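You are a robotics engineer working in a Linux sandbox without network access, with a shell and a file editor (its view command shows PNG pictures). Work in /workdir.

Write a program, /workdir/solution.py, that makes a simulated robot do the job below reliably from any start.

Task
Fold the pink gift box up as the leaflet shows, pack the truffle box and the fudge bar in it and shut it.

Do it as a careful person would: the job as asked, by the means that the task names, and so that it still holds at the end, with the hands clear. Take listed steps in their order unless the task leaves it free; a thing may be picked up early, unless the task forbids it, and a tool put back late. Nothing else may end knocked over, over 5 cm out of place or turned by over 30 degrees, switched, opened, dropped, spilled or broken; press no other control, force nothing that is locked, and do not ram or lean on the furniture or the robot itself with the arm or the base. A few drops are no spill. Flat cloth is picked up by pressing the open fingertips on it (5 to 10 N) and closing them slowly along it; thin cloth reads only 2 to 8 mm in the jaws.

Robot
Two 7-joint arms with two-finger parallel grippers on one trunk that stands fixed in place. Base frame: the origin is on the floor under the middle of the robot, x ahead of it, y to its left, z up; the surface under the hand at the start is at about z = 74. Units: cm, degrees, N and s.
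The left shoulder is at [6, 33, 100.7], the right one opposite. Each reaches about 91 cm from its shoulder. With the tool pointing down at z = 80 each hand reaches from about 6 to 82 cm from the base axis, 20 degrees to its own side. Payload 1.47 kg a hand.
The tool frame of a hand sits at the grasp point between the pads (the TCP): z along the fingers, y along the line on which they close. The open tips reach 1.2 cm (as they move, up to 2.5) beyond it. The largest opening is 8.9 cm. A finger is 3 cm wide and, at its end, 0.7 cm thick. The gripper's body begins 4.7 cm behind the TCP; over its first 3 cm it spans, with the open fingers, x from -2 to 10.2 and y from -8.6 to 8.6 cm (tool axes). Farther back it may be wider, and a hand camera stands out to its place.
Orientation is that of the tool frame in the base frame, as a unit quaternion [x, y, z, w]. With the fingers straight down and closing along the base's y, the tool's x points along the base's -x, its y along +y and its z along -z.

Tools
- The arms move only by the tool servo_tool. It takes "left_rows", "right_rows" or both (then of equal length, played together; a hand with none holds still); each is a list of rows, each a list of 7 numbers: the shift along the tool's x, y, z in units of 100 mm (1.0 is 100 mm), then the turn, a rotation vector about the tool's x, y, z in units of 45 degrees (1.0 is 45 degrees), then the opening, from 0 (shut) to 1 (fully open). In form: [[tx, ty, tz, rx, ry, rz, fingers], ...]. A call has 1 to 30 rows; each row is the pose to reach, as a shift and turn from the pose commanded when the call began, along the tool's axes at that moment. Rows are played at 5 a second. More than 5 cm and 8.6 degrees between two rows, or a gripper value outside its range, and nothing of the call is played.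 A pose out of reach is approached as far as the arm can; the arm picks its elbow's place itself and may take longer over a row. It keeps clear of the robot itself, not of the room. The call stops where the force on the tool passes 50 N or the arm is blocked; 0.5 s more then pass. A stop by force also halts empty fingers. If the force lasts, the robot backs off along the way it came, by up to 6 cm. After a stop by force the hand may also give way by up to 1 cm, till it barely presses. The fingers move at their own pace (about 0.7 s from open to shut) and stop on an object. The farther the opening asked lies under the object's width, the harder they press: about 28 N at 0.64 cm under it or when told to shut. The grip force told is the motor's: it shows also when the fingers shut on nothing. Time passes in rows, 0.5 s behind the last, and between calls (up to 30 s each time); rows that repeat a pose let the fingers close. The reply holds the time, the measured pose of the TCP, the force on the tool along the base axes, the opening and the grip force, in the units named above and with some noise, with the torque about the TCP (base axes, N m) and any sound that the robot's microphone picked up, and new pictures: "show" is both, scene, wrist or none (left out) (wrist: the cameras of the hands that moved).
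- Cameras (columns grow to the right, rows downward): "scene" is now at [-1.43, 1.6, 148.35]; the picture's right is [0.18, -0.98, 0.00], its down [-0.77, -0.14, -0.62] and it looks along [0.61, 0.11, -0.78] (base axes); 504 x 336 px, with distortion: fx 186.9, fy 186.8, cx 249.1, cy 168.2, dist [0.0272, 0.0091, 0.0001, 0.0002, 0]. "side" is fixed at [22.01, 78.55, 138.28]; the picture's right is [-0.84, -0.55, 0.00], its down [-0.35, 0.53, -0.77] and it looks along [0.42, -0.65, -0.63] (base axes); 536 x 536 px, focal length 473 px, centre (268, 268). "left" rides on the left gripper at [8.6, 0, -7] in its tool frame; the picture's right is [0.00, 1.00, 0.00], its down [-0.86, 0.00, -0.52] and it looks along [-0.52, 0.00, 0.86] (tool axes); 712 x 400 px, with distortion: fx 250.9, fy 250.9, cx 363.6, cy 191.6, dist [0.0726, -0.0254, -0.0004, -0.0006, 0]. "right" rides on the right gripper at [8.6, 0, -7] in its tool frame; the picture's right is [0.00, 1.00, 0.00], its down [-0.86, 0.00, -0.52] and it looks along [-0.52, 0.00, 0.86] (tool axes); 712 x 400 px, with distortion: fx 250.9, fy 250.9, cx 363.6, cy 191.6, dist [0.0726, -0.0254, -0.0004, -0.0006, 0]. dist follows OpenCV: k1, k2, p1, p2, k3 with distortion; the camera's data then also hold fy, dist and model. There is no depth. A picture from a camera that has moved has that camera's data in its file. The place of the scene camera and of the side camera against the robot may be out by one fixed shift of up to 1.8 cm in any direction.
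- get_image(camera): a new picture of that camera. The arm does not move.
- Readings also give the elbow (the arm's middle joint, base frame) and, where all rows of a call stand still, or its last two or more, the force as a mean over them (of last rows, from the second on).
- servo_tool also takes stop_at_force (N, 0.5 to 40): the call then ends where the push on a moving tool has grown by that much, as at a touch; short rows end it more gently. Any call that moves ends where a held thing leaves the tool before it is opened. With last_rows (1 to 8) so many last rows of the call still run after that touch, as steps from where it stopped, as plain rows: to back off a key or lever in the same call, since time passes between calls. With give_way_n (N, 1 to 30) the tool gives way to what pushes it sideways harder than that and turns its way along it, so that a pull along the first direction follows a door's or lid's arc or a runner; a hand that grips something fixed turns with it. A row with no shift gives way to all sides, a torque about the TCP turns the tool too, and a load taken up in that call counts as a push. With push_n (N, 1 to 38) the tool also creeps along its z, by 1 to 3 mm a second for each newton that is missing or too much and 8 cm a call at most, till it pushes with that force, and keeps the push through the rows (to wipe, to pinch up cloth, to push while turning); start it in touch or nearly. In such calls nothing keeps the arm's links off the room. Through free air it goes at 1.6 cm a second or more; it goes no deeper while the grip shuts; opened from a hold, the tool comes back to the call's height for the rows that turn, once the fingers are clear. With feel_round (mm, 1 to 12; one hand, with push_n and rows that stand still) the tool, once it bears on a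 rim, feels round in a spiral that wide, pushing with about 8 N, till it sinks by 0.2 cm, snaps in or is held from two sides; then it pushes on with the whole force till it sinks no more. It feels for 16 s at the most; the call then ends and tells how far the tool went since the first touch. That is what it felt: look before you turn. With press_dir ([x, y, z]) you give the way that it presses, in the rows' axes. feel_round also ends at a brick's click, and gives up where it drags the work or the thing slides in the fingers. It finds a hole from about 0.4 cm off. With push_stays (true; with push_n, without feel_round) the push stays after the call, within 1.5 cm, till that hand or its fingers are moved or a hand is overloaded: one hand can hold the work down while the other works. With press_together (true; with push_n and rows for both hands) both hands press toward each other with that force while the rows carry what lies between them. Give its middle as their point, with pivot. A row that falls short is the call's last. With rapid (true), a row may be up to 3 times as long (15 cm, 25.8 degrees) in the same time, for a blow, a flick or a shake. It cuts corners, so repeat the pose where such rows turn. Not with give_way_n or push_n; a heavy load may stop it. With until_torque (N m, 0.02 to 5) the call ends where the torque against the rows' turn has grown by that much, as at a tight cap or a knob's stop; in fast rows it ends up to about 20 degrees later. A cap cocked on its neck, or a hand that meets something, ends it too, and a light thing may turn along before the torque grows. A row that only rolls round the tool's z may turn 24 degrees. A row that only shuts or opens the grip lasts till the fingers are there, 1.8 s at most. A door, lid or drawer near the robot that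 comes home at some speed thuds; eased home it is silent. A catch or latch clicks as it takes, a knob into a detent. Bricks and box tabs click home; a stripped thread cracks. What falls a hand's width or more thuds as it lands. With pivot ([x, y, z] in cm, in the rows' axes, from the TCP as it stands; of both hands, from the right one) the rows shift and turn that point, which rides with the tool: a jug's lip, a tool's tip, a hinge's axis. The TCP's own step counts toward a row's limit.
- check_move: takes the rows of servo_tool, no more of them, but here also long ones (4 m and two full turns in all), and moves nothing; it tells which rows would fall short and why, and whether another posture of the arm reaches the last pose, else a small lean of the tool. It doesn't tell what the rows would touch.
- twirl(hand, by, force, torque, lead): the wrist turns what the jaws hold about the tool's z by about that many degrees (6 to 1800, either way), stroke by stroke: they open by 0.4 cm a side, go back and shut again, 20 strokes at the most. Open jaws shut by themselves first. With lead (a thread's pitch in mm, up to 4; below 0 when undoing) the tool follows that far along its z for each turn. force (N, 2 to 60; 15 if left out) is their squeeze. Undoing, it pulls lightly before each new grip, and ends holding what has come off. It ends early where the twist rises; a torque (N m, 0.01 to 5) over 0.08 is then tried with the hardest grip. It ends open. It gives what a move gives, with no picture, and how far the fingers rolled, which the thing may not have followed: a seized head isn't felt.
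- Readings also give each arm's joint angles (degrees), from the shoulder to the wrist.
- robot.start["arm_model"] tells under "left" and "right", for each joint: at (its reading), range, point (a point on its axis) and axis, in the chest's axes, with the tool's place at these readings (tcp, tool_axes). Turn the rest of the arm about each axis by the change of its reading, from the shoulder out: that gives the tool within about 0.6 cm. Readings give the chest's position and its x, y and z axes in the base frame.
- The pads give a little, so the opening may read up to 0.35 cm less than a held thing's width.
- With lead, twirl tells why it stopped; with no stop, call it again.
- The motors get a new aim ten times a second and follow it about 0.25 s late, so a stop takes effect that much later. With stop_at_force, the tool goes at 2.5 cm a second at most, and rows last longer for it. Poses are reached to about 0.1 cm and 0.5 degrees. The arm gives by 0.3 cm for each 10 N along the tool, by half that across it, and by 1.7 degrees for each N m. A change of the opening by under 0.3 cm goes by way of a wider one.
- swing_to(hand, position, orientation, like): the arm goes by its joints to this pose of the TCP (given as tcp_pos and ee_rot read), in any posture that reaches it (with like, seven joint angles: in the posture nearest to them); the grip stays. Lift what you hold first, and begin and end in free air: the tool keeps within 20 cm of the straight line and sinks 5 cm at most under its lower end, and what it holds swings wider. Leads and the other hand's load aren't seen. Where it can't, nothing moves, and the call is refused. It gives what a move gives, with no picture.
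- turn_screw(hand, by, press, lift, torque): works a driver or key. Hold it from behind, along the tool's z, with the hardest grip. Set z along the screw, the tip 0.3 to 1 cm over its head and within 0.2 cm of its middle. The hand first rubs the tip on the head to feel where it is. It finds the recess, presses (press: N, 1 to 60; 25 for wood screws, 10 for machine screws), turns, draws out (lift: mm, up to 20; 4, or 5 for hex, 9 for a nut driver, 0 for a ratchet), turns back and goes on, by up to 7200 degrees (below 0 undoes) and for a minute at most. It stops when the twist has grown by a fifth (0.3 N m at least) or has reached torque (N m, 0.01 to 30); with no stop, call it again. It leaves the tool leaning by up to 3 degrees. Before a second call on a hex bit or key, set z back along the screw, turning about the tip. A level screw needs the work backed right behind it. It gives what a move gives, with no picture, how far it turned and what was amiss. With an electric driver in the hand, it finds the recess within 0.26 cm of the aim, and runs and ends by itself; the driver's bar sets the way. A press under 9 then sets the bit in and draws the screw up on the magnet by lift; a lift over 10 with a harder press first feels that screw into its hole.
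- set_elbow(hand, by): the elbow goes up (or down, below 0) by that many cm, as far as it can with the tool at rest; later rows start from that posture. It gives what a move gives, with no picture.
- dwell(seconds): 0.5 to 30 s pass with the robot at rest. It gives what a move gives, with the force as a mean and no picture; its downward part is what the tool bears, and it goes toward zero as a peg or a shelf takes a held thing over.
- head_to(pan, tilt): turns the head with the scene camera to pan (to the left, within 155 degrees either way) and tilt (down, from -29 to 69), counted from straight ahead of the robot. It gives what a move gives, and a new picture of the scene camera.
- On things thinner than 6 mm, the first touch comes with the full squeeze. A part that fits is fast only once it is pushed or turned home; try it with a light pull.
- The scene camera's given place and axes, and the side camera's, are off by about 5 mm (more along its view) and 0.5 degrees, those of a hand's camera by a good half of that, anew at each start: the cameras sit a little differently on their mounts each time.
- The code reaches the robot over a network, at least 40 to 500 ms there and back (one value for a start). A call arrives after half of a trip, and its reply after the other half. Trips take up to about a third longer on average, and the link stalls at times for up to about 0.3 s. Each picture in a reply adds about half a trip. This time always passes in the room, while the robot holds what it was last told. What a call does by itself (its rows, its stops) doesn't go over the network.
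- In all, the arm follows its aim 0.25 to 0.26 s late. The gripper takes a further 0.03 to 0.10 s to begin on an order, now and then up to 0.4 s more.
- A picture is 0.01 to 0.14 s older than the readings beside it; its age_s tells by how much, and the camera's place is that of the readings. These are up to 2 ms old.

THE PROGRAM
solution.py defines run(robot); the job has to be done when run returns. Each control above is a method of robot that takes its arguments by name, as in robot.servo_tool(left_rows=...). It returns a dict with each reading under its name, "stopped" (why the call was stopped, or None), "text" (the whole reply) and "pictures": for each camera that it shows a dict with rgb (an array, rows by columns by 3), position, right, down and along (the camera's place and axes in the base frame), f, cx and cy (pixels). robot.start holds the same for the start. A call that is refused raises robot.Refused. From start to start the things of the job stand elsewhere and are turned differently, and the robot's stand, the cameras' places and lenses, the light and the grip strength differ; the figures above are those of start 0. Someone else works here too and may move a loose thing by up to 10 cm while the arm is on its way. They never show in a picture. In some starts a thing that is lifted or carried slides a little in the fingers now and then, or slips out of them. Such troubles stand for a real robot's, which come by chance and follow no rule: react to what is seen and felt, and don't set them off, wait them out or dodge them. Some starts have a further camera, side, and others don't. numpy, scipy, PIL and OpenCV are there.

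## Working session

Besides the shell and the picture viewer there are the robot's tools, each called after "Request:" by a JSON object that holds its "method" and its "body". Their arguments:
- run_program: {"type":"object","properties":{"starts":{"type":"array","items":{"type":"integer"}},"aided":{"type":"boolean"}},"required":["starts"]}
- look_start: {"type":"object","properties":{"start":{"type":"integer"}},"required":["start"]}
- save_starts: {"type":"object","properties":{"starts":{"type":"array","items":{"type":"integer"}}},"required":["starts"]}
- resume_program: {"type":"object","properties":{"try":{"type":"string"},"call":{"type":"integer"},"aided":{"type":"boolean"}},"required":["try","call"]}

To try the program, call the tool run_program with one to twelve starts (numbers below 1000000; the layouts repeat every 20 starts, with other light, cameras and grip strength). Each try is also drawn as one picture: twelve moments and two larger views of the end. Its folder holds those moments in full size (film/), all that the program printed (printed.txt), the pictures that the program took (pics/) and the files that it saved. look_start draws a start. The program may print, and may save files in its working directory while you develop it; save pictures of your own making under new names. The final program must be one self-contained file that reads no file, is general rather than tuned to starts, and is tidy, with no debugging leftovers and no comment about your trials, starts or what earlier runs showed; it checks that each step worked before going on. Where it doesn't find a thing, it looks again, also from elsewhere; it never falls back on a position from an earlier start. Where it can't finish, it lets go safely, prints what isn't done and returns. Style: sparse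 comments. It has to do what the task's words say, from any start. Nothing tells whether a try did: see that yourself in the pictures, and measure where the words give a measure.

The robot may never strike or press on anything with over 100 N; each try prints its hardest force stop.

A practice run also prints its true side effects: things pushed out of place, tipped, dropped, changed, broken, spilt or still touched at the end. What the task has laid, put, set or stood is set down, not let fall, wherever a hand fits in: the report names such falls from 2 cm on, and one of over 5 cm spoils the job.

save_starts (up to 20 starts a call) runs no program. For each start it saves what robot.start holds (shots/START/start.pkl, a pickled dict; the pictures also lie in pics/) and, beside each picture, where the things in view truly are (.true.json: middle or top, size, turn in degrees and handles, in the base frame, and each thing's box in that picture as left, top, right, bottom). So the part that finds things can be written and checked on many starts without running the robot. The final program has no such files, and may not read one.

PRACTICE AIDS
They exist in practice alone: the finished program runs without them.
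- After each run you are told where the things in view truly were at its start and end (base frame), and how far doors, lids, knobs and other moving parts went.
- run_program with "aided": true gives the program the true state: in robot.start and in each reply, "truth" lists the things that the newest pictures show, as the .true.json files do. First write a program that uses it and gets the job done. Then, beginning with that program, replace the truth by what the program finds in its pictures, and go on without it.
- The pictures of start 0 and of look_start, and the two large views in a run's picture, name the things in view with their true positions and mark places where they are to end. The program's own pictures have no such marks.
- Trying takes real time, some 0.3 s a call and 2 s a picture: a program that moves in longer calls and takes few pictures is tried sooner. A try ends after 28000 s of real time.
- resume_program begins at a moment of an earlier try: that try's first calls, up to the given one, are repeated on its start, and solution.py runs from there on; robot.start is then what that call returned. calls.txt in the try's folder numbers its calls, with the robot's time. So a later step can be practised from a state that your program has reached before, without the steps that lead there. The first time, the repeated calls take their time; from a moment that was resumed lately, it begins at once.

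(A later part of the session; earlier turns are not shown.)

```bash
cd /workdir/dev; cat walls.py sides.py
```

```text
SCOOP_OPEN = 4.5
BLANK = Box(0, 0, 0, 0)
RIM = flat(np.concatenate([np.linspace(a, b, 5) for *_, shape in PANELS.values() for a, b in zip(shape, np.roll(shape, 1, 0))]))
DRAG_PAIRS = [((-14, 0), (14, 0)), ((-13.5, 9.6), (13.5, -9.6)), ((-13.5, -9.6), (13.5, 9.6)), ((0, 28.5), (0, -9.5)),
              ((-12.3, 20.5), (13.5, -9.6)), ((12.3, 20.5), (-13.5, -9.6))]


def standing(u, v, R):
    """Closed fingers with their lowest edge on the flat card at (u, v)."""
    return finger_at([u, v, CARD], R, x=-PAD_HALF)


def ramp(crease, deg, length, pitch, depth, over=0.0, roll=0.0, yaw=0.0, finger=0, gap=SCOOP_OPEN):
    """The fingers' narrow side against a flap's free edge, reaching past it by depth."""
    R = leaning(crease.out, 0)
    y = R[:, 1]
    R = rot(np.cross(UP, crease.out), pitch) @ rot(np.cross(crease.out, y), yaw) @ rot(np.cross(y, UP), roll) @ R
    side = finger * (gap / 2 + PAD_THICK)
    edge = crease.at(deg, length - over) - crease.along(deg + 90) * CARD / 2
    return finger_at(edge + side * y, R, gap, x=PAD_HALF, y=side, up=depth)


def scoop(crease, length, top, lift=1.1, over=0.5, gap=SCOOP_OPEN):
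    """One finger lifts the edge by friction, the other gets below it and takes it up like a ramp."""
    def deg(height):
        return np.degrees(np.arcsin(height / length))

    clear = 0.12
    roll = np.degrees(np.arcsin((lift - clear) / (gap + 2 * PAD_THICK)))
    path = [ramp(crease, 0, length, -1.5, -clear, o, -1.5, 4, 1, gap) for o in (-1.0, -0.3, 0, over / 2, over)]
    path += [ramp(crease, deg(s * (lift - clear)), length, -1.5, -clear, over, s * (roll + 1.5) - 1.5, 4, 1, gap) for s in (0.35, 0.7, 1)]
    path += [ramp(crease, deg(lift - clear), length, 0, -clear, over, roll, 0, 1, gap)]
    path += [ramp(crease, deg(lift), length, 0, lift - clear, over, roll, -4, -1, gap)]
    for s in (0.2, 0.4, 0.6, 0.8, 1):
        path.append(ramp(crease, deg(lift + 2.2 * s), length, 35 * s, lift - clear, over * (1 - 0.4 * s), roll * (1 - s), -4, -1, gap))
    for a in steps(deg(lift + 2.2), 55, min(6.0, 100 / length))[1:]:
        s = (a - deg(lift + 2.2)) / (55 - deg(lift + 2.2))
        path.append(ramp(crease, a, length, 35, lift - clear + 0.6 * s, 0.6 * over * (1 - s), 0, -4 * (1 - s), -1, gap))
    R = leaning(crease.out, 35)
    for a in steps(55, top, min(8.0, 140 / length))[1:]:
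        path.append(finger_at(crease.at(a, length - lift - 0.5) - crease.along(a + 90) * CARD / 2, R, gap, x=PAD_HALF))
    return path


def wall_scoop(name):
    crease = BLANK.crease(name)
    length, *how = (WALL, 75) if name == "front" else (TUCK_END - HALF_V, 72, 1.5, 0.4)
    path = scoop(crease, length, *how)
    return path, [ramp(crease, a, length, 35, depth) for a, depth in ((55, 1.5), (42, 1.5), (32, 1.0), (32, -1.5))]


def front_path():
    """The front wall pushed far over, since it springs half way back."""
    crease = BLANK.crease("front")
    path = [ramp(crease, a, WALL, 35, depth) for a, depth in ((30, -1), (30, 1), (40, 1.3), (50, 1.3))]
    for a in steps(60, 171):
        point = crease.at(a, np.interp(a, [60, 100, 180], [5.0, 5.6, 4.4])) - crease.along(a + 90) * CARD / 2
        path.append(finger_at(point, leaning([0, -1], np.interp(a, [60, 110], [35, 3])), SCOOP_OPEN, x=PAD_HALF))
    return path, path[:5:-2] + [path[6].moved([0, -4, 3])]


def back_path(now):
    crease, angles = BLANK.crease("back", (-4, HALF_V)), steps(now - 6, 140, 5)
    path = [pushing(crease, a, np.interp(a, [70, 125], [16.5, 10]), leaning([0, 1], np.interp(a, [45, 110], [65, 30])), SCOOP_OPEN)
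            for a in angles]
    back = [q for q, a in zip(path, angles) if a > 62][::-2]
    return [path[0].moved(11 * crease.along(angles[0]))] + path, back + [back[-1].moved([0, 6, 0])]


BASE_HOLD = standing(0, 0.5, leaning([0, -1], 25))
FLAP_HOLD = standing(-21, 1, leaning([-0.3, -1], 35))


def back_stage():
    poses = [("right", BASE_HOLD), ("right", FLAP_HOLD), ("left", wall_scoop("back")[0][0]), ("left", back_path(24)[0][0])]
    return Stage((51, 14, 0), (0, -10, -20), BLANK.folded(front=80), poses, [(-21, 1)])


def front_stage(job):
    later = job.table.best_place(back_stage(), job.box)[0]
    poses = [("right", wall_scoop("front")[0][0]), ("right", front_path()[0][-1]), ("left", standing(-4.5, 4, leaning([0, 1], 45)))]
    return Stage((*later.o[:2], later.yaw), (0, -10, -20, -30), BLANK, poses, [(-12, -13), (-12, 13)])


def plan_drag(job, goal):
    """The pair of panels and the way that bring the flat blank nearest to its goal in one stroke."""
    box, table, best = job.box, job.table, (np.inf, None, None)
    need = wrapped(goal.yaw - box.yaw)
    need += np.clip(0.6 * need, -15, 15)
    shoulders = [job.arms.chain[h].shoulder[:2] for h in HANDS]
    for pair in DRAG_PAIRS + [p[::-1] for p in DRAG_PAIRS]:
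        d = box.R @ flat(np.subtract(*pair), 0)
        line = np.degrees(np.arctan2(d[1], d[0]))
        if not 35 <= line <= 145:
            continue
        for share, dx, dy, bulge in product((1, 0.6), (0, -4, 3), (0, 6, 12), (0, 6, 12)):
            turn = share * np.clip(need, 33 - line, 147 - line)
            end, way = goal.at(MIDDLE) + [dx, dy, 0], []
            for k in np.linspace(0, 1, 13):
                centre = box.at(MIDDLE) * (1 - k) + end * k + np.array([dx / 2, bulge, 0]) * np.sin(np.pi * k)
                way.append(Box(*(centre - rot(UP, box.yaw + k * turn) @ MIDDLE), box.yaw + k * turn))
            room = table.room(np.array([b.at(RIM) for b in way]))
            tips = np.array([b.at(flat(pair)) for b in way])
            far = np.linalg.norm(tips[..., :2] - shoulders, axis=-1)
            cost = (abs(need - turn) / 4 + np.hypot(dx, dy) / (1 + abs(need) / 60) + 0.1 * bulge + 0.05 * max(far.max(), 70)
                    + 10 * max(0, min(2.5, room[0]) - room.min()) + 30 * max(0, table.edge + 3 - tips[..., 0].min())
                    + 5 * max(0, far.max() - 76) + 5 * max(0, 27 - far.min()))
            best = min(best, (cost, pair, way), key=lambda c: c[0])
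    return best[1:]


def drag(job, pair, way):
    arms = job.arms
    facing = {h: [0.6 * unit(arms.chain[h].shoulder[:2] * [1, 2.2] - way[6].at(flat(p))[:2])[0], -0.8 * SIGN[h]] for h, p in zip(HANDS, pair)}

    def poses(box, z=0.0):
        return {h: finger_at(box.at(flat(p, CARD + z)), leaning(facing[h], 28), x=-PAD_HALF) for h, p in zip(HANDS, pair)}

    above = poses(way[0], 12)
    if not arms.go(above, cm=4.8, deg=8.4) or any(arms.awkward(h, above[h], 60) for h in HANDS):
        for h in sorted(HANDS, key=lambda h: SIGN[h] * (above[h].p - arms.aim[h].p)[1]):
            arms.swing(h, above[h])
    arms.must({h: [poses(way[0], z)[h] for z in (1.5, 0.5, 0, 0)] for h in HANDS})
    job.press(HANDS, 7.0)
    sunk = {h: arms.aim[h].p - q.p for h, q in poses(way[0]).items()}
    arms.go({h: [poses(b)[h].moved(sunk[h]) for b in way + way[-1:] * 2] for h in HANDS}, cm=1.5)
    job.box = way[8]
    arms.must({h: [arms.aim[h].moved(z * UP - sunk[h]) for z in (0, 0.5, 14, 14)] for h in HANDS})
    job.see(cameras=["left", "scene"], reach=(12, 45))


def place_blank(job):
    stage = front_stage(job)
    for _ in range(9):
        goal, worse = job.table.best_place(stage, job.box)
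        pair, way = plan_drag(job, goal) if worse > 1.5 else (None, None)
        if pair is None:
            break
        drag(job, pair, way)
    if worse > 8:
        raise Stop("the blank could not be slid to where the hands can work on it")


def lift_flap(job, hand, name, holding):
    path, back = wall_scoop(name)
    job.approach(lambda box: {OTHER[hand]: holding, hand: path[0]})
    with job.holding_down(OTHER[hand], holding):
        job.see()
        job.move(hand, [path[0].moved(UP)])
        job.move(hand, path + path[-1:] * 3)
        job.move(hand, back, cm=2)


def raise_front(job):
    path, back = front_path()
    if job.box["front"] < 22:
        place_blank(job)
        job.park_both()
        lift_flap(job, "right", "front", standing(0, 0.5, leaning(job.box.R[1], 40)))
    else:
        job.approach(lambda box: {"left": standing(-4.5, 4, leaning(box.R[1], 45)), "right": path[0]})
    with job.holding_down("left", standing(-4.5, 4, leaning(job.box.R[1], 45))):
        job.see({"front": 33})
        if job.box["front"] < 22:
            raise Stop("the front wall stayed flat")
        job.move("right", path + path[-1:] * 3)
        job.move("right", back)
    job.park_both()
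    job.see({"front": 82, "left front ear": -32, "right front ear": -32})


def raise_back(job):
    bring(job, back_stage())
    if job.box["back"] < 15:
        lift_flap(job, "left", "back", BASE_HOLD)
        job.move("right", job.here("right").moved([0, -2, 10]))
        job.hover("right", FLAP_HOLD)
    else:
        job.approach(lambda box: {"right": FLAP_HOLD, "left": back_path(box["back"])[0][0]})
    with job.holding_down("right", FLAP_HOLD, 16):
        job.see({"back": 24})
        if job.box["back"] < 15:
            raise Stop("the back wall stayed flat")
        path, back = back_path(job.box["back"])
        job.move("left", path + path[-1:] * 3)
        job.move("left", back)
    job.park_both()
    job.box = job.box.folded(lid=0)
    job.see({"back": 66})


def astride(box, name, side, u, lean, w=0.0):
    """Fingers on both sides of an upright panel, leaning along it toward one side."""
    crease, end = box.crease(name, (u, PANELS[name][1][1])), np.array([SIGN[side], 0, 0])
    up, (cos, sin) = crease.along(box[name]), (np.cos(np.radians(lean)), np.sin(np.radians(lean)))
    return finger_at(crease.at(box[name], 3.4 if name == "front" else 9.0), frame(-up * cos - end * sin, x=up * sin - end * cos)).but(w=w)


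def ear_path(box, side, end):
    s, back = SIGN[side], end == "back"
    crease = box.crease(f"{side} {end} ear", (s * EAR_U, HALF_V + 4.2 if back else -HALF_V - 3.7))
    path = []
    for a in steps(-24 if back else -80, 140 if back else 168, 12):
        swing = np.radians(np.interp(a, [40, 130], [0, 40]) if back else 0)
        lean, roll = (42, np.interp(a, [20, 70], [-28 * s, 0])) if back else (np.interp(a, [-50, 20], [0, 22]), 0)
        path.append(pushing(crease, a, 4.4, leaning([s * np.cos(swing), -np.sin(swing)], lean, roll)))
    return path


def rolled(box, side, outer, inner):
    """The side wall with its outer part at one angle and its inner part pointing at another."""
    top = min((inner - outer) / 2, 90)
    return box.folded(**{side + " outer": outer, side + " top": top, side + " inner": inner - outer - top})


def one_finger(point, normal, R, w, finger):
    """Pose in which one finger of the open hand touches a plane at a point, pressing along its normal."""
    outline = (PAD_HALF, 0, 0), (PAD_HALF, PAD_THICK, 0), (1.1, 1.35, -1.0)
    corners = np.array([(-x, finger * (w / 2 + y), z) for x, y, z in outline]) @ R.T
    lead = corners @ normal
    weight = np.exp((lead - lead.max()) / 0.15)
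    contact = weight @ corners / weight.sum()
    return finger_at(np.asarray(point, float) - contact - normal * (lead.max() - contact @ normal), R, w)


def nutcracker(point, normal, R, back, back_normal, most):
    """One finger presses at a point while the other reaches to the plane behind it."""
    finger = 1 if R[:, 1] @ back_normal > 0 else -1
    w = most
    for _ in range(2):
        pose = one_finger(point, normal, R, w, finger)
        tip = pose.p + R @ [0, -finger * w / 2, reach(w)]
        w = float(np.clip(w + (tip - back) @ back_normal / max(finger * R[:, 1] @ back_normal, 0.2), 0, most))
    return one_finger(point, normal, R, w, finger)


def bend(box, side):
    return max(0.0, box[side + " top"] + box[side + " inner"])


def rise(box, side, u=SIDE_END):
    """The angle at which a point of the side flap stands, seen from the flap's foot."""
    R, t = box.placing(side + " inner")
    p = R @ flat([SIGN[side] * u, 0]) + t
    return np.degrees(np.arctan2(p[2] - CARD / 2, SIGN[side] * p[0] - HALF_U))


def flap_shapes(side):
    return [{side + " outer": outer, side + " top": 0.45 * bent, side + " inner": 0.55 * bent}
            for outer, bent in product(steps(0, 90, 7.5), (0, 15, 30, 45, 60, 80, 100, 120))]


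def lift_path(box, side, top=98):
    """From below a side flap that stands off the table, up to upright."""
    crease, length, aside = box.crease(side + " outer"), SIDE_END - HALF_U, np.array([2.0 * SIGN[side], 0, 0])
    path = [ramp(crease, a, length, 35, d, gap=0) for a, d in ((14, -1.5), (14, 1.4), (22, 1.7), (30, 2), (38, 2.2), (46, 2.3))]
    path += [pushing(crease, a, 10.6, leaning(crease.out, 35)) for a in steps(55, top + rise(box, side, 21.4) - box[side + " outer"])]
    return [path[0].moved(aside + UP)] + path


def roll_path(box, side):
    """The top and the inner wall rolled over the ears, with the other finger backing the outer wall."""
    s, wall = SIGN[side], box.crease(side + " outer")
    # Leaning far toward its own shoulder, the left hand would have a straight wrist.
    lean, v = (21, -2.4) if side == "left" else (35, -1.6)

    def turned(deg):
        return rot([0, s, 0], np.interp(deg, [180, 215], [20, 0])) @ leaning([0, -1], lean)

    def contact(deg):
        hinge = rolled(box, side, 92, deg).crease(side + " inner", (s * 17.8, v)).o
        r, normal = np.interp(deg, [110, 140, 215, 240, 270], [3.7, 4.3, 4.6, 4.5, 3.5]), wall.along(deg + 90)
        return hinge + r * wall.along(deg) - normal * CARD / 2, normal

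    first = 105 + min(bend(box, side), 40)
    point, normal = contact(first)
    a, b = Pose(point, leaning(wall.out, 35), 0), Pose(point, turned(first), 0)
    turning, rolling = [touching(point, normal, a.towards(b, k).R) for k in np.linspace(0, 1, 9)], []
    for deg in np.r_[np.linspace(first, 180, 8)[1:], steps(180, 270, 7)[1:]]:
        back = wall.at(90, 3) + np.interp(deg, [140, 190], [1.5, -0.15]) * wall.out
        rolling.append(nutcracker(*contact(deg), turned(deg), back, -wall.out, np.interp(deg, [first, max(150, first + 20)], [0, 7])))
    return turning, rolling


class Grip:
    """One hand's hold on the front wall or the lid."""

    def __init__(self, hand, name, u, lean):
        self.hand, self.name, self.u, self.lean = hand, name, u, lean

    def pose(self, box, w=0.0):
        return astride(box, self.name, self.hand, self.u, self.lean, w)

    def take(self, job, **angles):
        q = job.approach(lambda box: {self.hand: self.pose(box, 4.0 if self.name == "front" else 7.0)}, 9, 2)[self.hand]
        job.move(self.hand, [q.back(7.5), q, q] + [q.but(w=0)] * 3, cm=2.5)
        if not 0.1 < job.arms.width(self.hand) < 0.8:
            raise Stop(f"the {self.hand} hand missed the card")
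        self.set(job, **angles)

    def set(self, job, **angles):
        """Bring the held panels to these angles and bear on them a little."""
        way = [job.box.folded(**{k: job.box[k] * (1 - s) + a * s for k, a in angles.items()}) for s in (0.25, 0.5, 0.75, 1, 1, 1)]
        job.move(self.hand, [self.pose(b).moved(-0.12 * UP) for b in way], cm=1.5, deg=4)
        job.box = way[-1]

    def leave(self, job):
        job.move(self.hand, [job.here(self.hand).but(w=4.5)] * 3)
        job.park(self.hand, 8, 3)


FRONT_GRIP = {hand: Grip(hand, "front", 5 * SIGN[hand], 35) for hand in HANDS}
LID_GRIP = Grip("left", "lid", -8.8, 84)
CARRY_GRIPS = [Grip(hand, "front", u, lean) for hand, u, lean in product(HANDS, (4, -4), (0, 20))]


def plan_carry(job, goal, grips):
    """The grip and the way, clear of other things, that bring the box farthest toward its goal."""
    box, table, best = job.box.folded(front=88), job.table, (np.inf,)
    rim, base, held = outline(box), flat(PANELS["base"][3]), [grip.pose(box) for grip in grips]
    for dx, dy in product((0, -5), (0, 4, 8, 12, 17)):
        way = [Box(*(box.o + s * (goal.o - box.o) + np.array([dx, dy, 0]) * np.sin(np.pi * s)), box.yaw + s * wrapped(goal.yaw - box.yaw), box.angles)
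               for s in np.linspace(0, 1, 13)]
        room, foot = table.room(np.array([b.at(rim) for b in way])), np.array([b.at(base)[:, 0].min() for b in way])
        lack = 5 * np.maximum(0, min(2.5, room[0]) - room) + 2 * np.maximum(0, min(table.edge, foot[0]) - foot)
        for grip, q in zip(grips, held):
            strain = [job.arms.chain[grip.hand].strain(b.at(q.p)[None], b.R @ q.R[:, 2])[0] for b in way]
            worst = np.maximum.accumulate(lack + strain) + 0.03 * np.hypot(dx, dy) + 0.2 * (grip.u < 0) + 0.5 * (grip.hand == "left")
            best = min(best, *((worst[n] + (12 - n) / 2, grip, way[:n + 1]) for n in (12, 9, 6, 4)), key=lambda c: c[0])
    return best[1:]


def bring(job, stage, slack=1.0):
    """Slide the box by its front wall to a good place for the next work."""
    for _ in range(3):
        goal, worse = job.table.best_place(stage, job.box)
        if worse < slack:
            return
        rest, grip = job.box["front"], plan_carry(job, goal, CARRY_GRIPS)[0]
        grip.take(job, front=88)
        way, q = plan_carry(job, goal, [grip])[1], job.here(grip.hand)
        if job.arms.go({grip.hand: [b.pose(q.moved(0.25 * UP)) for b in way] + [way[-1].pose(q)] * 2}, cm=2, deg=4):
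            job.box = way[-1]
        grip.leave(job)
        job.box = job.box.folded(front=rest)
        job.park_both()
        job.see(reach=(12, 45))


def side_scoop(side):
    crease, length = BLANK.crease(side + " outer"), TAB_END - HALF_U
    path = scoop(crease, length, 97, lift=1.3, over=0.45, gap=6.0)
    return path, path[-2:-6:-1] + [ramp(crease, a, length, 35, depth, gap=6.0) for a, depth in ((55, 1.5), (42, 1.5), (36, 1), (36, -2))]


def side_stage():
    shape = BLANK.folded(front=88, back=62)
    poses = [("left", LID_GRIP.pose(shape))]
    for side in HANDS:
        poses += [(side, q) for q in (side_scoop(side)[0][0], ear_path(shape, side, "back")[0], roll_path(shape, side)[1][-1])]
    return Stage((53, 16, -90), (-90,), shape, poses, [(0, -HALF_V - 1)])


def fold_ears(job):
    bring(job, side_stage())
    for side in ("right", "left"):
        ends = [end for end in ("back", "front") if job.box[f"{side} {end} ear"] < 60]
        if not ends:
            continue
        grip = FRONT_GRIP[OTHER[side]]
        grip.take(job, front=88)
        for end in ends:
            path = ear_path(job.box, side, end)
            job.hover(side, path[0], 8, 2)
            job.move(side, path + path[-1:] * 3, cm=2.5)
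            job.move(side, path[-2:-9 if end == "back" else -10:-1], cm=3)
            job.park(side, 7, 3)
            job.see({f"{side} {end} ear": 72 if end == "back" else 87}, cameras=[side])
        grip.leave(job)


def raise_sides(job):
    bring(job, side_stage(), 4)
    for side in HANDS:
        if job.box[side + " outer"] > 30:
            continue
        grip, (path, back) = FRONT_GRIP[OTHER[side]], side_scoop(side)
        if rise(job.box, side) > 14:
            path = lift_path(job.box, side)
            back = path[:0:-1]
        grip.take(job, front=80)
        job.hover(side, path[0], 0, 6)
        job.see()
        job.move(side, [path[0].moved(UP)])
        job.move(side, path + path[-1:] * 3)
        job.move(side, back, cm=3)
        job.park(side, 3, 3)
        job.see({side + " outer": 45}, flap_shapes(side), cameras=[side])
        grip.set(job, front=91)
        grip.leave(job)
        job.box = job.box.folded(front=84)


def latched(side):
    return {side + " outer": 90, side + " top": 80, side + " inner": 99, side + " front ear": 90, side + " back ear": 90}


def latch(job, side, pose):
    """Squeeze the double wall flat and stroke it downward until its tabs click into their slots."""
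    arms, before = job.arms, job.arms.clicks
    for k in range(10):
        gap, q = max(arms.width(side) - 0.3, 1.0) if k else 2.2, pose.moved(-0.2 * min(k, 2) * UP)
        job.move(side, [q.but(w=gap)] * 3 + [q.but(w=0)] * 3)
        if arms.width(side) > 1.15:
            continue
        rest, level = arms.aim[side].but(w=0.45), arms.pose(side).p[2]
        loaded = rest.moved(-job.give(side) @ (17 * UP))
        arms.must({side: [rest] * 3})
        for stroke in (0.9, 1.3, 1.7, 2.1):
            arms.must({side: [loaded.moved(-stroke * UP)] * 3}, cm=0.5)
            if arms.clicks >= before + 2 or level - arms.pose(side).p[2] > 1.1 or arms.force(side)[2] > 30:
                break
        arms.must({side: [arms.aim[side].but(w=1.4)] * 3})
        if arms.clicks > before:
            break
    job.move(side, [pose.but(w=3.5)] * 2 + [pose.but(w=3.5).back(4)])
    return arms.clicks > before


def roll_side(job, side):
    first = OTHER[side] + " inner" not in job.settled
    grip = LID_GRIP if first else FRONT_GRIP[OTHER[side]]
    if bend(job.box, side) > 45:
        raise Stop(f"the {side} wall has sprung out and curled")
    grip.take(job, **({"back": 68} if first else {"front": 84}))
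    path = lift_path(job.box, side)
    job.hover(side, path[0], 4, 2)
    job.move(side, path + path[-1:] * 2, cm=2.5)
    if first:
        grip.set(job, back=91, lid=job.box["lid"] + 2)
    turning, rolling = roll_path(job.box, side)
    job.move(side, turning + turning[-1:] * 2, cm=2.5)
    job.box = job.box.folded(**{side + " top": job.box[side + " top"] + 6, side + " inner": job.box[side + " inner"] + 5,
                                side + " front ear": 90, side + " back ear": 90})
    job.see({side + " outer": 90})
    if job.box[side + " outer"] < 75:
        raise Stop(f"the {side} wall did not come up")
    for part in (rolling[:9], rolling[9:15], rolling[15:-3]):
        if not job.arms.go({side: [job.box.pose(q) for q in part + part[-1:] * 2]}, cm=2.5):
            nearest = np.argmin([np.linalg.norm(q.p - job.here(side).p) for q in part])
            job.move(side, part[nearest:] + part[-1:] * 2, cm=1.5, deg=4)
        if np.linalg.norm(job.arms.force(side)) > 28:
            raise Stop(f"the {side} inner wall jammed")
    if latch(job, side, rolling[-1].moved(-0.7 * UP)):
        job.settled.update(latched(side))
    job.park(side, 5, 2)
    grip.leave(job)
    job.box = job.box.folded(lid=0, back=84, **latched(side))
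```

```bash
cd /workdir/dev; cat pack.py lid.py main.py aid.py x2.py
```

```text
SWEETS = {"truffle box": (15, 48, 0.2), "fudge bar": (66, 105, 0.27)}
SWEET_LEAN, SLAB = 28, 1.2


def wrapper(job, view, name):
    """How much each pixel has the hue of this sweet's wrapper, which glare and shade leave as it is."""
    low, high, least = SWEETS[name]
    hue = np.degrees(np.arctan2(-view.blue, view.red))
    hands = view.cover(hand_shapes(job.arms.pose(view.name)))
    return np.float32(between(hue, low, high, 6) * between(np.hypot(view.red, view.blue), least, 9, 0.1) * ~hands)


def square(reach_cm, step):
    line = np.arange(-round(reach_cm / step), round(reach_cm / step) + 1) * step
    return flat(np.stack(np.meshgrid(line, line, indexing="ij"), -1), 0)


def stamp(yaw, step):
    out = (np.abs(square(7.5, step) @ rot(UP, yaw))[..., :2] - SWEET[:2] / 2).max(-1)
    inside, ring = between(out, -9, 0, step), between(out, 0, 1.2, step)
    return np.float32(inside / inside.sum() - ring / ring.sum())


def find_sweet(job, hand, name, near, reach_cm):
    """The middle of its underside and its turn, sought at the height of near; None where it is not seen."""
    view, yaw = job.view(hand), 0.0
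    evidence = wrapper(job, view, name)
    for reach_cm, step, turns in ((reach_cm, 0.5, np.arange(0, 180, 7.5)), (1.5, 0.1, np.arange(-9, 9.1, 1.5))):
        cells = near + square(reach_cm + 7.5, step) + SWEET[2] * UP
        image = np.float32(sample(evidence, view.project(cells)) * job.table.holds(cells))
        scores = np.array([cv2.matchTemplate(image, stamp(yaw + turn, step), cv2.TM_CCORR) for turn in turns])
        best = np.unravel_index(scores.argmax(), scores.shape)
        if step < 0.5:
            best = [np.average(index, weights=np.exp((scores - scores.max()) / 0.01)) for index in np.indices(scores.shape)]
        near, yaw = near + flat(np.array(best[1:]) * step - reach_cm, 0), yaw + np.interp(best[0], range(len(turns)), turns)
    return (near, yaw) if scores.max() > 0.3 else None


def look_for(job, name):
    z = job.table.z
    looks = [("right", Pose([52, -34, z + 27], leaning([0, -1], 38), MAX_OPEN)),
             ("right", job.box.pose(Pose([12, -7, 22], leaning([0.6, -1], 28), MAX_OPEN))),
             ("right", Pose([44, -20, z + 28], leaning([-1, -0.5], 30), MAX_OPEN)), ("left", job.lookout("left"))]
    for hand, pose in looks:
        job.arms.travel(hand, pose)
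        found = find_sweet(job, hand, name, pose.p * [1, 1, 0] + (z + SLAB / 2) * UP, 45)
        if found:
            return found
    raise Stop(f"the {name} is not to be seen")


def on_sweet(foot, toward, w=SWEET[1]):
    """Fingers astride a sweet whose underside has its middle at foot, leaning along it."""
    toward = unit([*toward[:2], 0])
    return finger_at(foot + 0.7 * toward + 0.25 * UP, leaning(toward, SWEET_LEAN), SWEET[1], x=-PAD_HALF).but(w=w)


def choose_grip(job, foot, yaw):
    """The hand for this sweet, and the way it leans."""
    best, goal = (np.inf,), job.box.pose(on_sweet(np.zeros(3), [0, -1]))
    near_lid = np.linalg.norm(foot - job.box.at([0, HALF_V, 0])) < 25
    for hand, turn in product(HANDS, (0, 180)):
        toward = rot(UP, yaw + turn)[:, 0]
        pose = on_sweet(foot, toward)
        found = [job.arms.chain[hand].posture(q) for q in (pose, pose.moved(10 * UP), goal)]
        cost = sum(10 * miss + cost + max(0, 0.9 - q[3]) for q, miss, cost in found) + 1.5 * (hand == "left")
        best = min(best, (cost + 9 * near_lid * (toward @ job.box.R[:, 1]), hand, toward), key=lambda c: c[0])
    return best[1:]


def turn_round(shoulder, a, b):
    """From one pose to another of the same lean, turning the way the wrist allows."""
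    def heading(q):
        outward = np.degrees(np.arctan2(*(q.p - shoulder)[1::-1]))
        return outward + wrapped(np.degrees(np.arctan2(q.R[1, 0], q.R[0, 0])) - outward)

    return [a.but(p=a.p + s * (b.p - a.p), R=rot(UP, s * (heading(b) - heading(a))) @ a.R) for s in np.linspace(0, 1, 7)]


def touch_down(job, hand, pose):
    """Down to the pose or to what is in the way; returns the pose just short of that."""
    job.arms.go({hand: pose}, cm=0.25, stop_at_force=3, carrying=True)
    return pose.but(p=[*pose.p[:2], job.arms.pose(hand).p[2] + 0.1])


def pick_up(job, name, foot, yaw):
    """Returns the hand, its pose and the middle of the sweet's underside."""
    arms, (hand, toward) = job.arms, choose_grip(job, foot, yaw)
    if hand == "left":
        arms.travel("right", Pose([42, -40, job.table.z + 27], leaning([0, -1], 38), MAX_OPEN))
    above = on_sweet(foot + 12 * UP, toward, 6.6)
    if arms.awkward(hand, above) or angle_between(arms.aim[hand].R, above.R) > 100:
        arms.swing(hand, above.but(p=arms.aim[hand].p if job.box.local(foot)[0] < 25 else above.p))
    if hand == "left":
        arms.must({hand: [job.box.pose(Pose([u, -6, 22], job.box.R.T @ above.R, 6.6)) for u in (-20, 24)]})
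    for height in (12, 6, 6, 6):
        arms.must({hand: [on_sweet(foot + height * UP, toward, 6.6)] * 2})
        found = find_sweet(job, hand, name, foot, 13)
        if not found:
            raise Stop(f"the {name} is gone")
        shift, foot, axis = np.linalg.norm(found[0] - foot), found[0], rot(UP, found[1])[:, 0]
        toward = axis * np.sign(axis @ toward)
        if shift < 1.0 and height < 12:
            break
    foot[2] = job.table.z
    arms.must({hand: [on_sweet(foot + height * UP, toward, 6.6) for height in (3.5, 3.2)]})
    q = touch_down(job, hand, on_sweet(foot - 0.2 * UP, toward, 6.6)).moved(0.25 * UP)
    foot[2] += q.p[2] - on_sweet(foot, toward).p[2]
    if foot[2] > job.table.z + SLAB + 0.9:
        raise Stop(f"a finger came down on something by the {name}")
    arms.must({hand: [q] + [q.but(w=0)] * 4})
    if abs(arms.width(hand) - SWEET[1]) > 0.5:
        raise Stop(f"the {name} was not caught")
    return hand, q.but(w=0), foot


def let_go(job, hand, pose):
    q = touch_down(job, hand, pose.moved(-0.5 * UP)).but(w=5.3)
    job.arms.must({hand: [q, q, q.moved(8 * UP)] + [q.but(w=7).moved(12 * UP)] * 2}, cm=2.5)


def put_in(job, name, hand, taken, foot, u):
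    arms, box = job.arms, job.box
    spot = np.array([u, 0.3, CARD])
    goal = box.pose(on_sweet(spot, [0, -1], 0))
    outside = box.local(foot)[0] > 25
    lifted = taken.moved((job.table.z - foot[2] + (4 if outside else 8.8)) * UP)
    way = [goal.moved(box.R @ d) for d in ((22 - u, -4, 3.7), (18 - u, -4, 8.5), (0, -2, 8.5))[0 if outside else 2:]]
    way = turn_round(arms.chain[hand].shoulder, lifted, way[0]) + way
    try:
        arms.must({hand: way + way[-1:]}, cm=3, carrying=True)
        if abs(arms.width(hand) - SWEET[1]) > 0.5:
            raise Stop(f"the {name} slipped out")
        held = box.at(spot + [0, -2, 8.5])
        found = find_sweet(job, hand, name, held, 3)
        slid = (found[0] - held) @ box.R[:, 1] if found else 0.0
        goal = goal.moved(np.clip(-slid, -1.2, 2.5) * box.R[:, 1])
        if not arms.go({hand: [goal.moved(8 * UP), goal.moved(1.2 * UP)]}, cm=1.0, stop_at_force=6, carrying=True):
            raise Stop(f"the {name} did not go in")
    except Stop:
        if arms.width(hand) > 2:
            arms.go({hand: way[::-1] + [taken.moved(UP)]}, cm=3)
            let_go(job, hand, taken)
        raise
    let_go(job, hand, goal)


def lies_inside(box, foot, yaw):
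    corners = box.local(foot + np.array(list(product((-0.5, 0.5), (-0.5, 0.5), (0,)))) * SWEET @ rot(UP, yaw).T)
    return np.abs(corners[:, 0]).max() < 9.2 and -6.0 < corners[:, 1].min() and corners[:, 1].max() < 6.9


def pack(job, name):
    job.see()
    found, hand = look_for(job, name), "right"
    if not lies_inside(job.box, *found):
        other = next(iter(job.packed.values()), 3.1)
        hand, taken, foot = pick_up(job, name, *found)
        put_in(job, name, hand, taken, foot, np.clip(other - 6.2 * np.sign(other), -5.5, 5.5))
        job.see(cameras=[hand])
        found = find_sweet(job, hand, name, job.box.at([0, 0, CARD]), 12)
    if found and lies_inside(job.box, *found):
        job.packed[name] = job.box.local(found[0])[0]
    job.park_both()


TUCKING = [(51, 46, 3.6, 28), (53, 60, 3.6, 28), (55, 72, 3.6, 28), (56, 82, 3.6, 28), (57, 92, 3.6, 28), (58, 102, 3.6, 28),
           (60, 110, 3.6, 28), (64, 112, 3.6, 28), (69, 109, 3.4, 26), (74, 104, 2.4, 17), (79, 99, 1.4, 8)]
LID_SHAPES = [{"lid": lid, "tuck": tuck} for lid, tuck in product(steps(0, 82.5, 7.5), (0, 25, 50, 70))] + [{"lid": 90, "tuck": 89}]


def on_wing(box, side, lid, wing, w=0.0):
    """Fingers astride a wing's upper edge."""
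    box = box.folded(lid=lid, back=np.interp(lid, [0, 15], [box["back"], 89]))
    crease = box.crease(side + " wing", (SIGN[side] * LID_U, LID_V + 8.7))
    out, up, tilt = crease.along(wing), box.crease("lid").along(lid), np.radians(17)
    return finger_at(crease.o + 3.1 * out, frame(-up * np.cos(tilt) - out * np.sin(tilt), x=-out)).but(w=w)


def on_tuck(box, lid, tuck, w=0.0):
    """Fingers astride the tuck flap's right end."""
    crease = box.folded(lid=lid).crease("tuck", (6.0, TUCK_V))
    return finger_at(crease.at(tuck, 3.8), frame([-1, 0, 0], x=-crease.along(tuck))).but(w=w)


def beside(side, w):
    return Pose([22 * SIGN[side], -1, 17], rot([0, SIGN[side], 0], 10) @ leaning([0, -1], 5), w)


def off_wing(q, side):
    """Out from below the lid to beside the box."""
    q = q.but(w=2.4)
    clear = q.back(3.2)
    return [q, q, clear, Pose(clear.p + [7.5 * SIGN[side], 0, 1], rot([1, 0, 0], -10) @ q.R, 2.4), beside(side, 2.4)]


def backstop(box):
    """Open fingers behind the top of the back wall."""
    R = rot([0, 1, 0], -35) @ leaning([0, -1], -14)
    return finger_at(box.crease("back").at(box["back"], 4.5) + [0, CARD / 2, 0], R, 3.6, x=-PAD_HALF)


def steering(box, lid, tuck, r, lean, w=5.0):
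    """The front fingertip on the tuck flap, the rear one over the lid."""
    crease = box.folded(lid=lid).crease("tuck")
    R, normal = rot([1, 0, 0], lean) @ frame(-UP, x=[-1, 0, 0]), crease.along(tuck + 90)
    sunk = max(0.0, -PAD_THICK * R[:, 1] @ normal)
    return finger_at(crease.at(tuck, r) - normal * (CARD / 2 + sunk), R, w, y=-w / 2)


def lid_stage():
    shape = BLANK.folded(front=90, back=89, **latched("left"), **latched("right"))
    poses = [(side, on_wing(shape, side, *angles)) for side in HANDS for angles in ((0, 0), (0, 98), (32, 89))]
    poses += [("right", on_wing(shape, "right", 56, 89)), ("right", on_tuck(shape, 36, 0)), ("left", backstop(shape))]
    return Stage((50, 14, -75), (-70, -75, -80), shape, poses, [(u, -HALF_V - 1) for u in (-HALF_U, HALF_U)])


def fold_wings(job):
    """Both wings folded in, and the lid lowered until the side walls hold them."""
    bring(job, lid_stage())
    first = job.approach(lambda box: {h: on_wing(box, h, box["lid"], box[h + " wing"], 3.0) for h in HANDS}, 5, 0)
    job.move_both({h: [q.back(5), q, q] + [q.but(w=0)] * 3 for h, q in first.items()}, cm=2)
    if not all(0.1 < job.arms.width(h) < 0.8 for h in HANDS):
        raise Stop("a wing was not caught")
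    box, way = job.box, {}
    for h in HANDS:
        wing = box[h + " wing"]
        way[h] = [(box["lid"] * s, wing) for s in (0.75, 0.5, 0.25)] + [(0, a) for a in np.linspace(wing, 98, 14)]
        way[h] += [(5, 98), (10, 98), (15, 98), (20, 98), (25, 96), (29, 92), (32, 89), (32, 89)]
    job.move_both({h: [on_wing(box, h, *angles) for angles in way[h]] for h in HANDS})
    job.move("left", off_wing(job.here("left"), "left"))
    path = [on_wing(box, "right", a, 89) for a in np.r_[steps(32, 56, 5), 56, 56, steps(56, 37, 5)]]
    job.move("right", path + off_wing(path[-1], "right"))
    job.park_both()
    job.box = job.box.folded(back=90)
    job.see({"lid": 36, "left wing": 86, "right wing": 86})


@contextmanager
def backed(job):
    """The left hand keeps the box from sliding away; the right one waits beside it."""
    for _ in range(3):
        stop = backstop(job.box)
        job.move_both({"left": [stop.moved([-19, 3, 8]), stop.moved([-3, 3, 4]), stop.moved([0, 2, 0])], "right": [job.here("right")]})
        if job.see() < 1.5:
            break
        job.move("left", job.here("left").moved([-12, 3, 8]))
    stop = backstop(job.box)
    job.move_both({"left": [stop.moved([0, 1, 0]), stop, stop], "right": [beside("right", 4.0)]})
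    yield job.box
    job.move("left", [stop.moved(d) for d in ([0, 1.5, 0], [0, 3, 8], [-19, 3, 10])])
    job.park_both()


def bend_tuck(job):
    """The tuck flap bent well over, and the lid lowered by it."""
    with backed(job) as box:
        lid, q = box["lid"], on_tuck(box, box["lid"], box["tuck"], 4.0)
        if lid + box["tuck"] > 140:
            raise Stop("the tuck flap is too low to be taken")
        job.move("right", [q.back(9), q.back(4), q, q] + [q.but(w=0)] * 3)
        if not 0.1 < job.arms.width("right") < 0.8:
            raise Stop("the tuck flap was not caught")
        way = [(a, box["tuck"]) for a in steps(lid, min(lid, 38), 5)] + [(min(lid, 38), a) for a in np.r_[steps(box["tuck"], 95), 95, 95]]
        way += list(np.linspace(way[-1], (68, 52), 8)) + [(a, 50) for a in np.r_[68, steps(68, 52, 4)]]
        q = on_tuck(box, *way[-1], 2.0)
        job.move("right", [on_tuck(box, *angles) for angles in way] + [q, q, q.back(8), beside("right", 7)])
    job.see({"lid": 50, "tuck": 48}, LID_SHAPES)


def shut_lid(job):
    """Steer the tuck flap in behind the front wall, then press the lid home."""
    with backed(job) as box:
        path = [steering(box, *row) for row in TUCKING]
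        job.move("right", [path[0].moved(d) for d in ([18, 0, 6], [0, 0, 4], [0, 0, 1.5])] + path[:1] * 2, cm=3.5)
        job.move("right", path + path[-1:] * 2, cm=0.7)
        q = path[-1].but(w=7)
        job.move("right", [q.moved(-q.R[:, 1] * np.sign(q.R[1, 1]))] * 3 + [q.moved([0, -1, 1]), q.moved([0, -2, 6])]
                 + [q.but(w=0).moved([0, dv, 6]) for dv in (-2, -1)])
        for start, end in ((66, 92), (92, 95), (95, 97), (97, 99)):
            path = [pushing(box.crease("lid"), a, 10.0, rot([1, 0, 0], 12) @ frame(-UP, x=[-1, 0, 0])) for a in steps(start, end, 3)]
            job.move("right", path + path[-1:] * 3)
            if job.arms.force("right")[2] > 7:
                break
        job.move("right", [path[-1].moved(z * UP) for z in (0.3, 0.6, 1, 2, 4, 8)] + [path[-1].moved([18, -2, 10])])
    job.box = job.box.folded(tuck=89)
    job.see({"lid": 90}, LID_SHAPES)


def wings_caught(box):
    return box["lid"] > 25 and min(box["left wing"], box["right wing"]) > 76


def is_shut(box):
    """From outside, a lid that lies between the walls cannot be told more closely."""
    return box["lid"] > 80 and box["tuck"] > 75


def close_up(job):
    if not wings_caught(job.box):
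        fold_wings(job)
        if not wings_caught(job.box):
            raise Stop("the wings sprang out")
    if not (38 < job.box["tuck"] and 44 < job.box["lid"] < 58):
        bend_tuck(job)
        if job.box["tuck"] < 38:
            raise Stop("the tuck flap did not stay bent")
    shut_lid(job)


class Step:
    """A part of the job, how to tell that it is done, and the shapes that it may leave the box in."""

    def __init__(self, words, act, done, *shapes):
        self.words, self.act, self.done, self.shapes = words, act, done, shapes


def both_sides(box, *parts):
    return min(box[f"{side} {part}"] for side in HANDS for part in parts)


STEPS = [Step("finding the flat box", survey, lambda job: job.table is not None),
         Step("folding the front wall up", raise_front, lambda job: job.box["front"] > 70, sweep("front")),
         Step("folding the back wall up", raise_back, lambda job: job.box["back"] > 55, sweep("back")),
         Step("folding the ears in", fold_ears, lambda job: both_sides(job.box, "front ear", "back ear") > 60),
         Step("folding the side walls up", raise_sides, lambda job: both_sides(job.box, "outer") > 30, *map(flap_shapes, HANDS)),
         *[Step(f"rolling the {side} wall in", partial(roll_side, side=side), lambda job, side=side: side + " inner" in job.settled,
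                sweep("back"), flap_shapes(side)) for side in ("right", "left")],
         *[Step(f"packing the {name}", partial(pack, name=name), lambda job, name=name: name in job.packed) for name in SWEETS],
         Step("shutting the lid", close_up, lambda job: is_shut(job.box), LID_SHAPES, sweep("left wing"), sweep("right wing"))]


def draw_back(job):
    """Let go, and take the hands away from the box."""
    for hand in HANDS:
        job.arms.resync(hand)
    job.arms.go({hand: [q.but(w=max(q.w, job.arms.width(hand) + 2))] * 3 for hand, q in job.arms.aim.items()})
    for hand in HANDS if job.table else ():
        with suppress(Stop):
            job.park(hand, 5, 5)


def attempt(job, step):
    for tries in range(TRIES):
        try:
            if tries and job.table:
                job.see({}, *step.shapes, cameras=list(job.mounts))
            if not step.done(job):
                step.act(job)
            if step.done(job):
                return True
            print(f"{step.words}: it did not work")
        except (Stop, job.robot.Refused) as trouble:
            print(f"{step.words}: {trouble}")
            draw_back(job)
    return False


TRIES = 4


def run(robot):
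    job = Job(robot)
    for k, step in enumerate(STEPS):
        if not attempt(job, step):
            return print("Not done:", ", ".join(rest.words for rest in STEPS[k:]))
    print("The box is folded, packed and shut.")


import pickle, os, time, glob, traceback
PLUMBING = ("call", "play", "go", "must", "move", "move_both", "view", "<listcomp>", "<module>", "run", "attempt", "_run_code", "_run_module_as_main", "g")
TRUE = {"front": "front wall", "back": "back wall", "lid": "lid", "tuck": "tuck flap"}
for _s in HANDS:
    TRUE.update({_s + " outer": _s + " outer wall", _s + " top": _s + " wall top", _s + " inner": _s + " inner wall",
                 _s + " front ear": _s + " front ear", _s + " back ear": _s + " back ear", _s + " wing": _s + " lid wing"})
SHORT = {k: "".join(w[0] for w in k.split()).capitalize() if " " in k else k for k in TRUE}
np.set_printoptions(precision=2, suppress=True, linewidth=200)


def log(*a):
    with open("log.txt", "a") as f:
        f.write(" ".join(map(str, a)) + "\n")


def things(r):
    t = r.get("truth") or []
    if isinstance(t, dict):
        t = t["things"]
    return {x["name"]: x for x in t}


def true_box(T, old):
    n = "pink gift box"
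    angles = {k: T[n + " " + v]["now"] for k, v in TRUE.items() if n + " " + v in T}
    model = Box(0, 0, 0, 0, {**old.angles, **angles})
    P, Q = [], []
    if n in T:
        P.append((0, 0)), Q.append(T[n]["centre"][:2])
    for k in ("front", "back", "lid", "tuck", "left outer", "right outer", "left top", "right top", "left inner", "right inner"):
        chain, seen = k, True
        while chain != "base":
            seen, chain = seen and n + " " + TRUE[chain] in T, PANELS[chain][0]
        if seen:
            P.append(model.crease(k).o[:2]), Q.append(T[n + " " + TRUE[k]]["pivot"][:2])
    if len(P) < 3:
        return Box(*old.o, old.yaw, angles) if n not in T else Box(*T[n]["centre"][:2], 74.0, T[n]["yaw"], angles)
    P, Q = np.array(P, float), np.array(Q, float)
    a, b = P - P.mean(0), Q - Q.mean(0)
    yaw = np.degrees(np.arctan2((a[:, 0] * b[:, 1] - a[:, 1] * b[:, 0]).sum(), (a * b).sum()))
    o = Q.mean(0) - rot(UP, yaw)[:2, :2] @ P.mean(0)
    return Box(o[0], o[1], 74.0, yaw, angles)


class Spy:
    """Counts calls and keeps the truth of the pictures."""

    def __init__(self, robot, calls=0):
        self._robot, self.calls, self.T, self.t = robot, calls, things(robot.start), robot.start["t"]
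        self.start, self.Refused, self.real, self.widths = robot.start, robot.Refused, {}, {h: [] for h in HANDS}
        if "arm_model" not in self.start:
            self.start = {**self.start, "arm_model": pickle.load(open("/workdir/shots/7/start.pkl", "rb"))["arm_model"]}

    def __getattr__(self, name):
        def call(**k):
            self.calls += 1
            t0 = time.time()
            try:
                r = getattr(self._robot, name)(**k)
            except self.Refused as e:
                log("   refused", name, str(e)[:200])
                raise
            self.t = r.get("t", self.t)
            self.real[name[:3]] = self.real.get(name[:3], 0) + time.time() - t0
            with open("trace.txt", "a") as f:
                f.write("%d %.1f %s %s %s\n" % (self.calls, self.t, name[:5], sys._getframe(1).f_code.co_name + "<" + "<".join(x.name for x in traceback.extract_stack()[::-1] if x.name not in PLUMBING)[:40],
                        [(h[0], len(k.get(h + "_rows", ())), round(r.get(h + "_gripper_width", 0), 2), r.get(h + "_mean force", r.get(h + "_wrist_force")),
                          *([" ".join("%.0f" % a for a in r[h + "_joint angles"])] if h + "_rows" in k or k.get("hand") == h else [])) for h in HANDS]))
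            if "left_joint angles" in r and name != "get_image":
                with open("moves.pkl", "ab") as f:
                    pickle.dump((self.calls, name, k, {a: r[a] for a in r if a.startswith(("left_", "right_")) or a in ("t", "stopped")}), f)
            for h in HANDS:
                self.widths[h].append(r.get(h + "_gripper_width"))
            if r.get("pictures"):
                self.T.update(things(r))
            else:
                self.T = {}
            if name == "swing_to":
                log("   swing", k["hand"], np.round(k["like"]).astype(int).tolist(), r["stopped"] or "")
            if name == "servo_tool":
                skip = ("stops so far", "left joints allow", "right joints allow", "t:", "left_", "right_", "chest", "head pan", "time")
                notes = [l for l in r["text"].split("\n") if l.strip() and not l.startswith(skip) and "by as much as was asked" not in l]
                if notes:
                    log("   ! [%d]" % self.calls, " / ".join(notes).replace("; the commanded pose is now the measured one", "").replace("approached as far as the arm can", "")[:170])
            return r
        return call


def compare(job, old, tag):
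    T, box = job.robot.T, job.box
    s = " ".join("%s=%.0f" % (SHORT[k], v) for k, v in box.angles.items() if old is None or abs(v - old[k]) >= 2.5)
    if old is not None:
        d, t = old.local(box.o)[:2], wrapped(box.yaw - old.yaw)
        if np.abs(d).max() > 0.3 or abs(t) > 1:
            s += " moved %s %.1f" % (np.round(d, 1).tolist(), t)
    true = true_box(T, box)
    d, t = true.local(box.o), wrapped(box.yaw - true.yaw)
    e = " ".join("%s%+.0f" % (SHORT[k], box[k] - v) for k, v in true.angles.items() if abs(box[k] - v) > 3.5)
    if "pink gift box" in T and T["pink gift box"]["tilt"] > 1:
        e += " TILT %s" % T["pink gift box"]["tilt"]
    log("  %s [%d t=%.0f]" % (tag, job.robot.calls, job.robot.t), s, "| err %.2f %.2f %.1f" % (d[0], d[1], t), e)
    return true


_see, _read, _view = Job.see, Job.read, Job.view
RECORD = []


def see(job, *a, **k):
    old, job.shots, job.notes = job.box, [], []
    try:
        return _see(job, *a, **k)
    finally:
        true = compare(job, old, sys._getframe(1).f_code.co_name + " " + " ".join(job.notes))
        RECORD.append(dict(call=job.robot.calls, old=(old.o, old.yaw, old.angles), args=(a, k), shots=job.shots, true=(true.o, true.yaw, true.angles),
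                           got=(job.box.o, job.box.yaw, job.box.angles), mounts=job.mounts, casts=job.casts, settled=set(job.settled), T=dict(job.robot.T)))
        pickle.dump(RECORD, open("sees.pkl", "wb"))


def read(job, views, *a):
    box, sure = _read(job, views, *a)
    _, pink, wood = Judge(views, box).covered(box)
    seen, expected = support(views, box)
    job.notes.append("%d/%d w%.0f%s" % (seen, expected, 1000 * wood / max(pink, 1), "" if sure else "?"))
    return box, sure


def view(job, name):
    v = _view(job, name)
    job.shots.append((name, job.robot.calls, v.told[0]))
    return v


import sys
Job.see, Job.read, Job.view, Job.shots = see, read, view, []


FIELDS = ("mounts", "casts", "settled", "packed")
STATES = []


def keep(job, k):
    s = {f: pickle.loads(pickle.dumps(getattr(job, f))) for f in FIELDS}
    s.update(step=k, call=job.robot.calls, t=job.arms.last["t"], tcp=job.arms.last["right_tcp_pos"], clicks=job.arms.clicks,
             box=(*job.box.o, job.box.yaw, dict(job.box.angles)), aim={h: (q.p, q.R, q.w) for h, q in job.arms.aim.items()},
             table={a: b for a, b in vars(job.table).items() if a != "chains"} if not STATES else STATES[0]["table"],
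             model={a: job.robot.start[a] for a in ("arm_model", "chest position", "chest axes")})
    STATES.append(s)
    pickle.dump(STATES, open("states.pkl", "wb"))


def restore(robot):
    near = []
    for f in sorted(glob.glob("/workdir/runs/*/states.pkl"))[::-1]:
        near += [(abs(s["t"] - robot.start["t"]) + np.linalg.norm(np.subtract(s["tcp"], robot.start["right_tcp_pos"])), s) for s in pickle.load(open(f, "rb"))]
        if near and min(n[0] for n in near) < 0.05:
            break
    err, s = min(near, key=lambda n: n[0])
    spy = Spy(robot, s["call"])
    spy.start = {**spy.start, **s["model"]}
    job = Job(spy)
    for f in FIELDS:
        setattr(job, f, s[f])
    job.box, job.arms.clicks, job.arms.aim = Box(*s["box"]), s["clicks"], {h: Pose(*q) for h, q in s["aim"].items()}
    job.table = Table.__new__(Table)
    vars(job.table).update(s["table"], chains=job.arms.chain)
    log("resumed at", s["call"], "step", s["step"], "mismatch %.2f" % err)
    return job, s["step"]


def print(*a):
    log("  >>", *a)


_find = find_sweet


def find_sweet(job, hand, name, near, reach_cm):
    found, T = _find(job, hand, name, near, reach_cm), job.robot.T
    if found and name in T:
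        e = (found[0] + 0.9 * UP - T[name]["centre"]) @ rot(UP, T[name]["yaw"])
        log("  %s [%d] at" % (name, job.robot.calls), np.round(job.box.local(found[0]), 1), "err", np.round(e, 1), "%.0f tilt %s" % (wrapped(2 * (found[1] - T[name]["yaw"])) / 2, T[name].get("tilt")))
    else:
        log("  %s [%d]" % (name, job.robot.calls), found, T.get(name, {}).get("centre"))
    return found


def marked(f):
    def g(job, *a, **k):
        if job.table:
            keep(job, job.step)
        log(" -", f.__name__, "@%d" % job.robot.calls, "(%.0f,%.0f,%.0f)" % (*job.box.o[:2], job.box.yaw))
        return f(job, *a, **k)
    return g


bend_tuck, shut_lid = marked(bend_tuck), marked(shut_lid)


_latch = latch


def latch(job, side, pose):
    n = job.robot.calls
    ok = _latch(job, side, pose)
    log("  latch", ok, job.robot.widths[side][n - job.robot.calls:])
    return ok


def begin(robot):
    return restore(robot) if robot.start["t"] > 0 else (Job(Spy(robot)), 0)


def run(robot):
    job, first = begin(robot)
    t0 = time.time()
    for k, step in list(enumerate(STEPS))[first:UNTIL]:
        job.step = k
        if job.table:
            keep(job, k)
            log("#%d" % k, step.words, "@%d t=%.0f real=%.0f" % (job.robot.calls, job.robot.t, time.time() - t0), {a: round(b) for a, b in job.robot.real.items()}, "(%.0f,%.0f,%.0f)" % (*job.box.o[:2], job.box.yaw))
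        if not attempt(job, step):
            return log("FAILED", step.words, job.robot.calls)
    keep(job, k + 1)
    log("DONE @%d t=%.0f real=%.0f cpu=%.0f" % (job.robot.calls, job.robot.t, time.time() - t0, time.process_time()))


TRIES = 2
```

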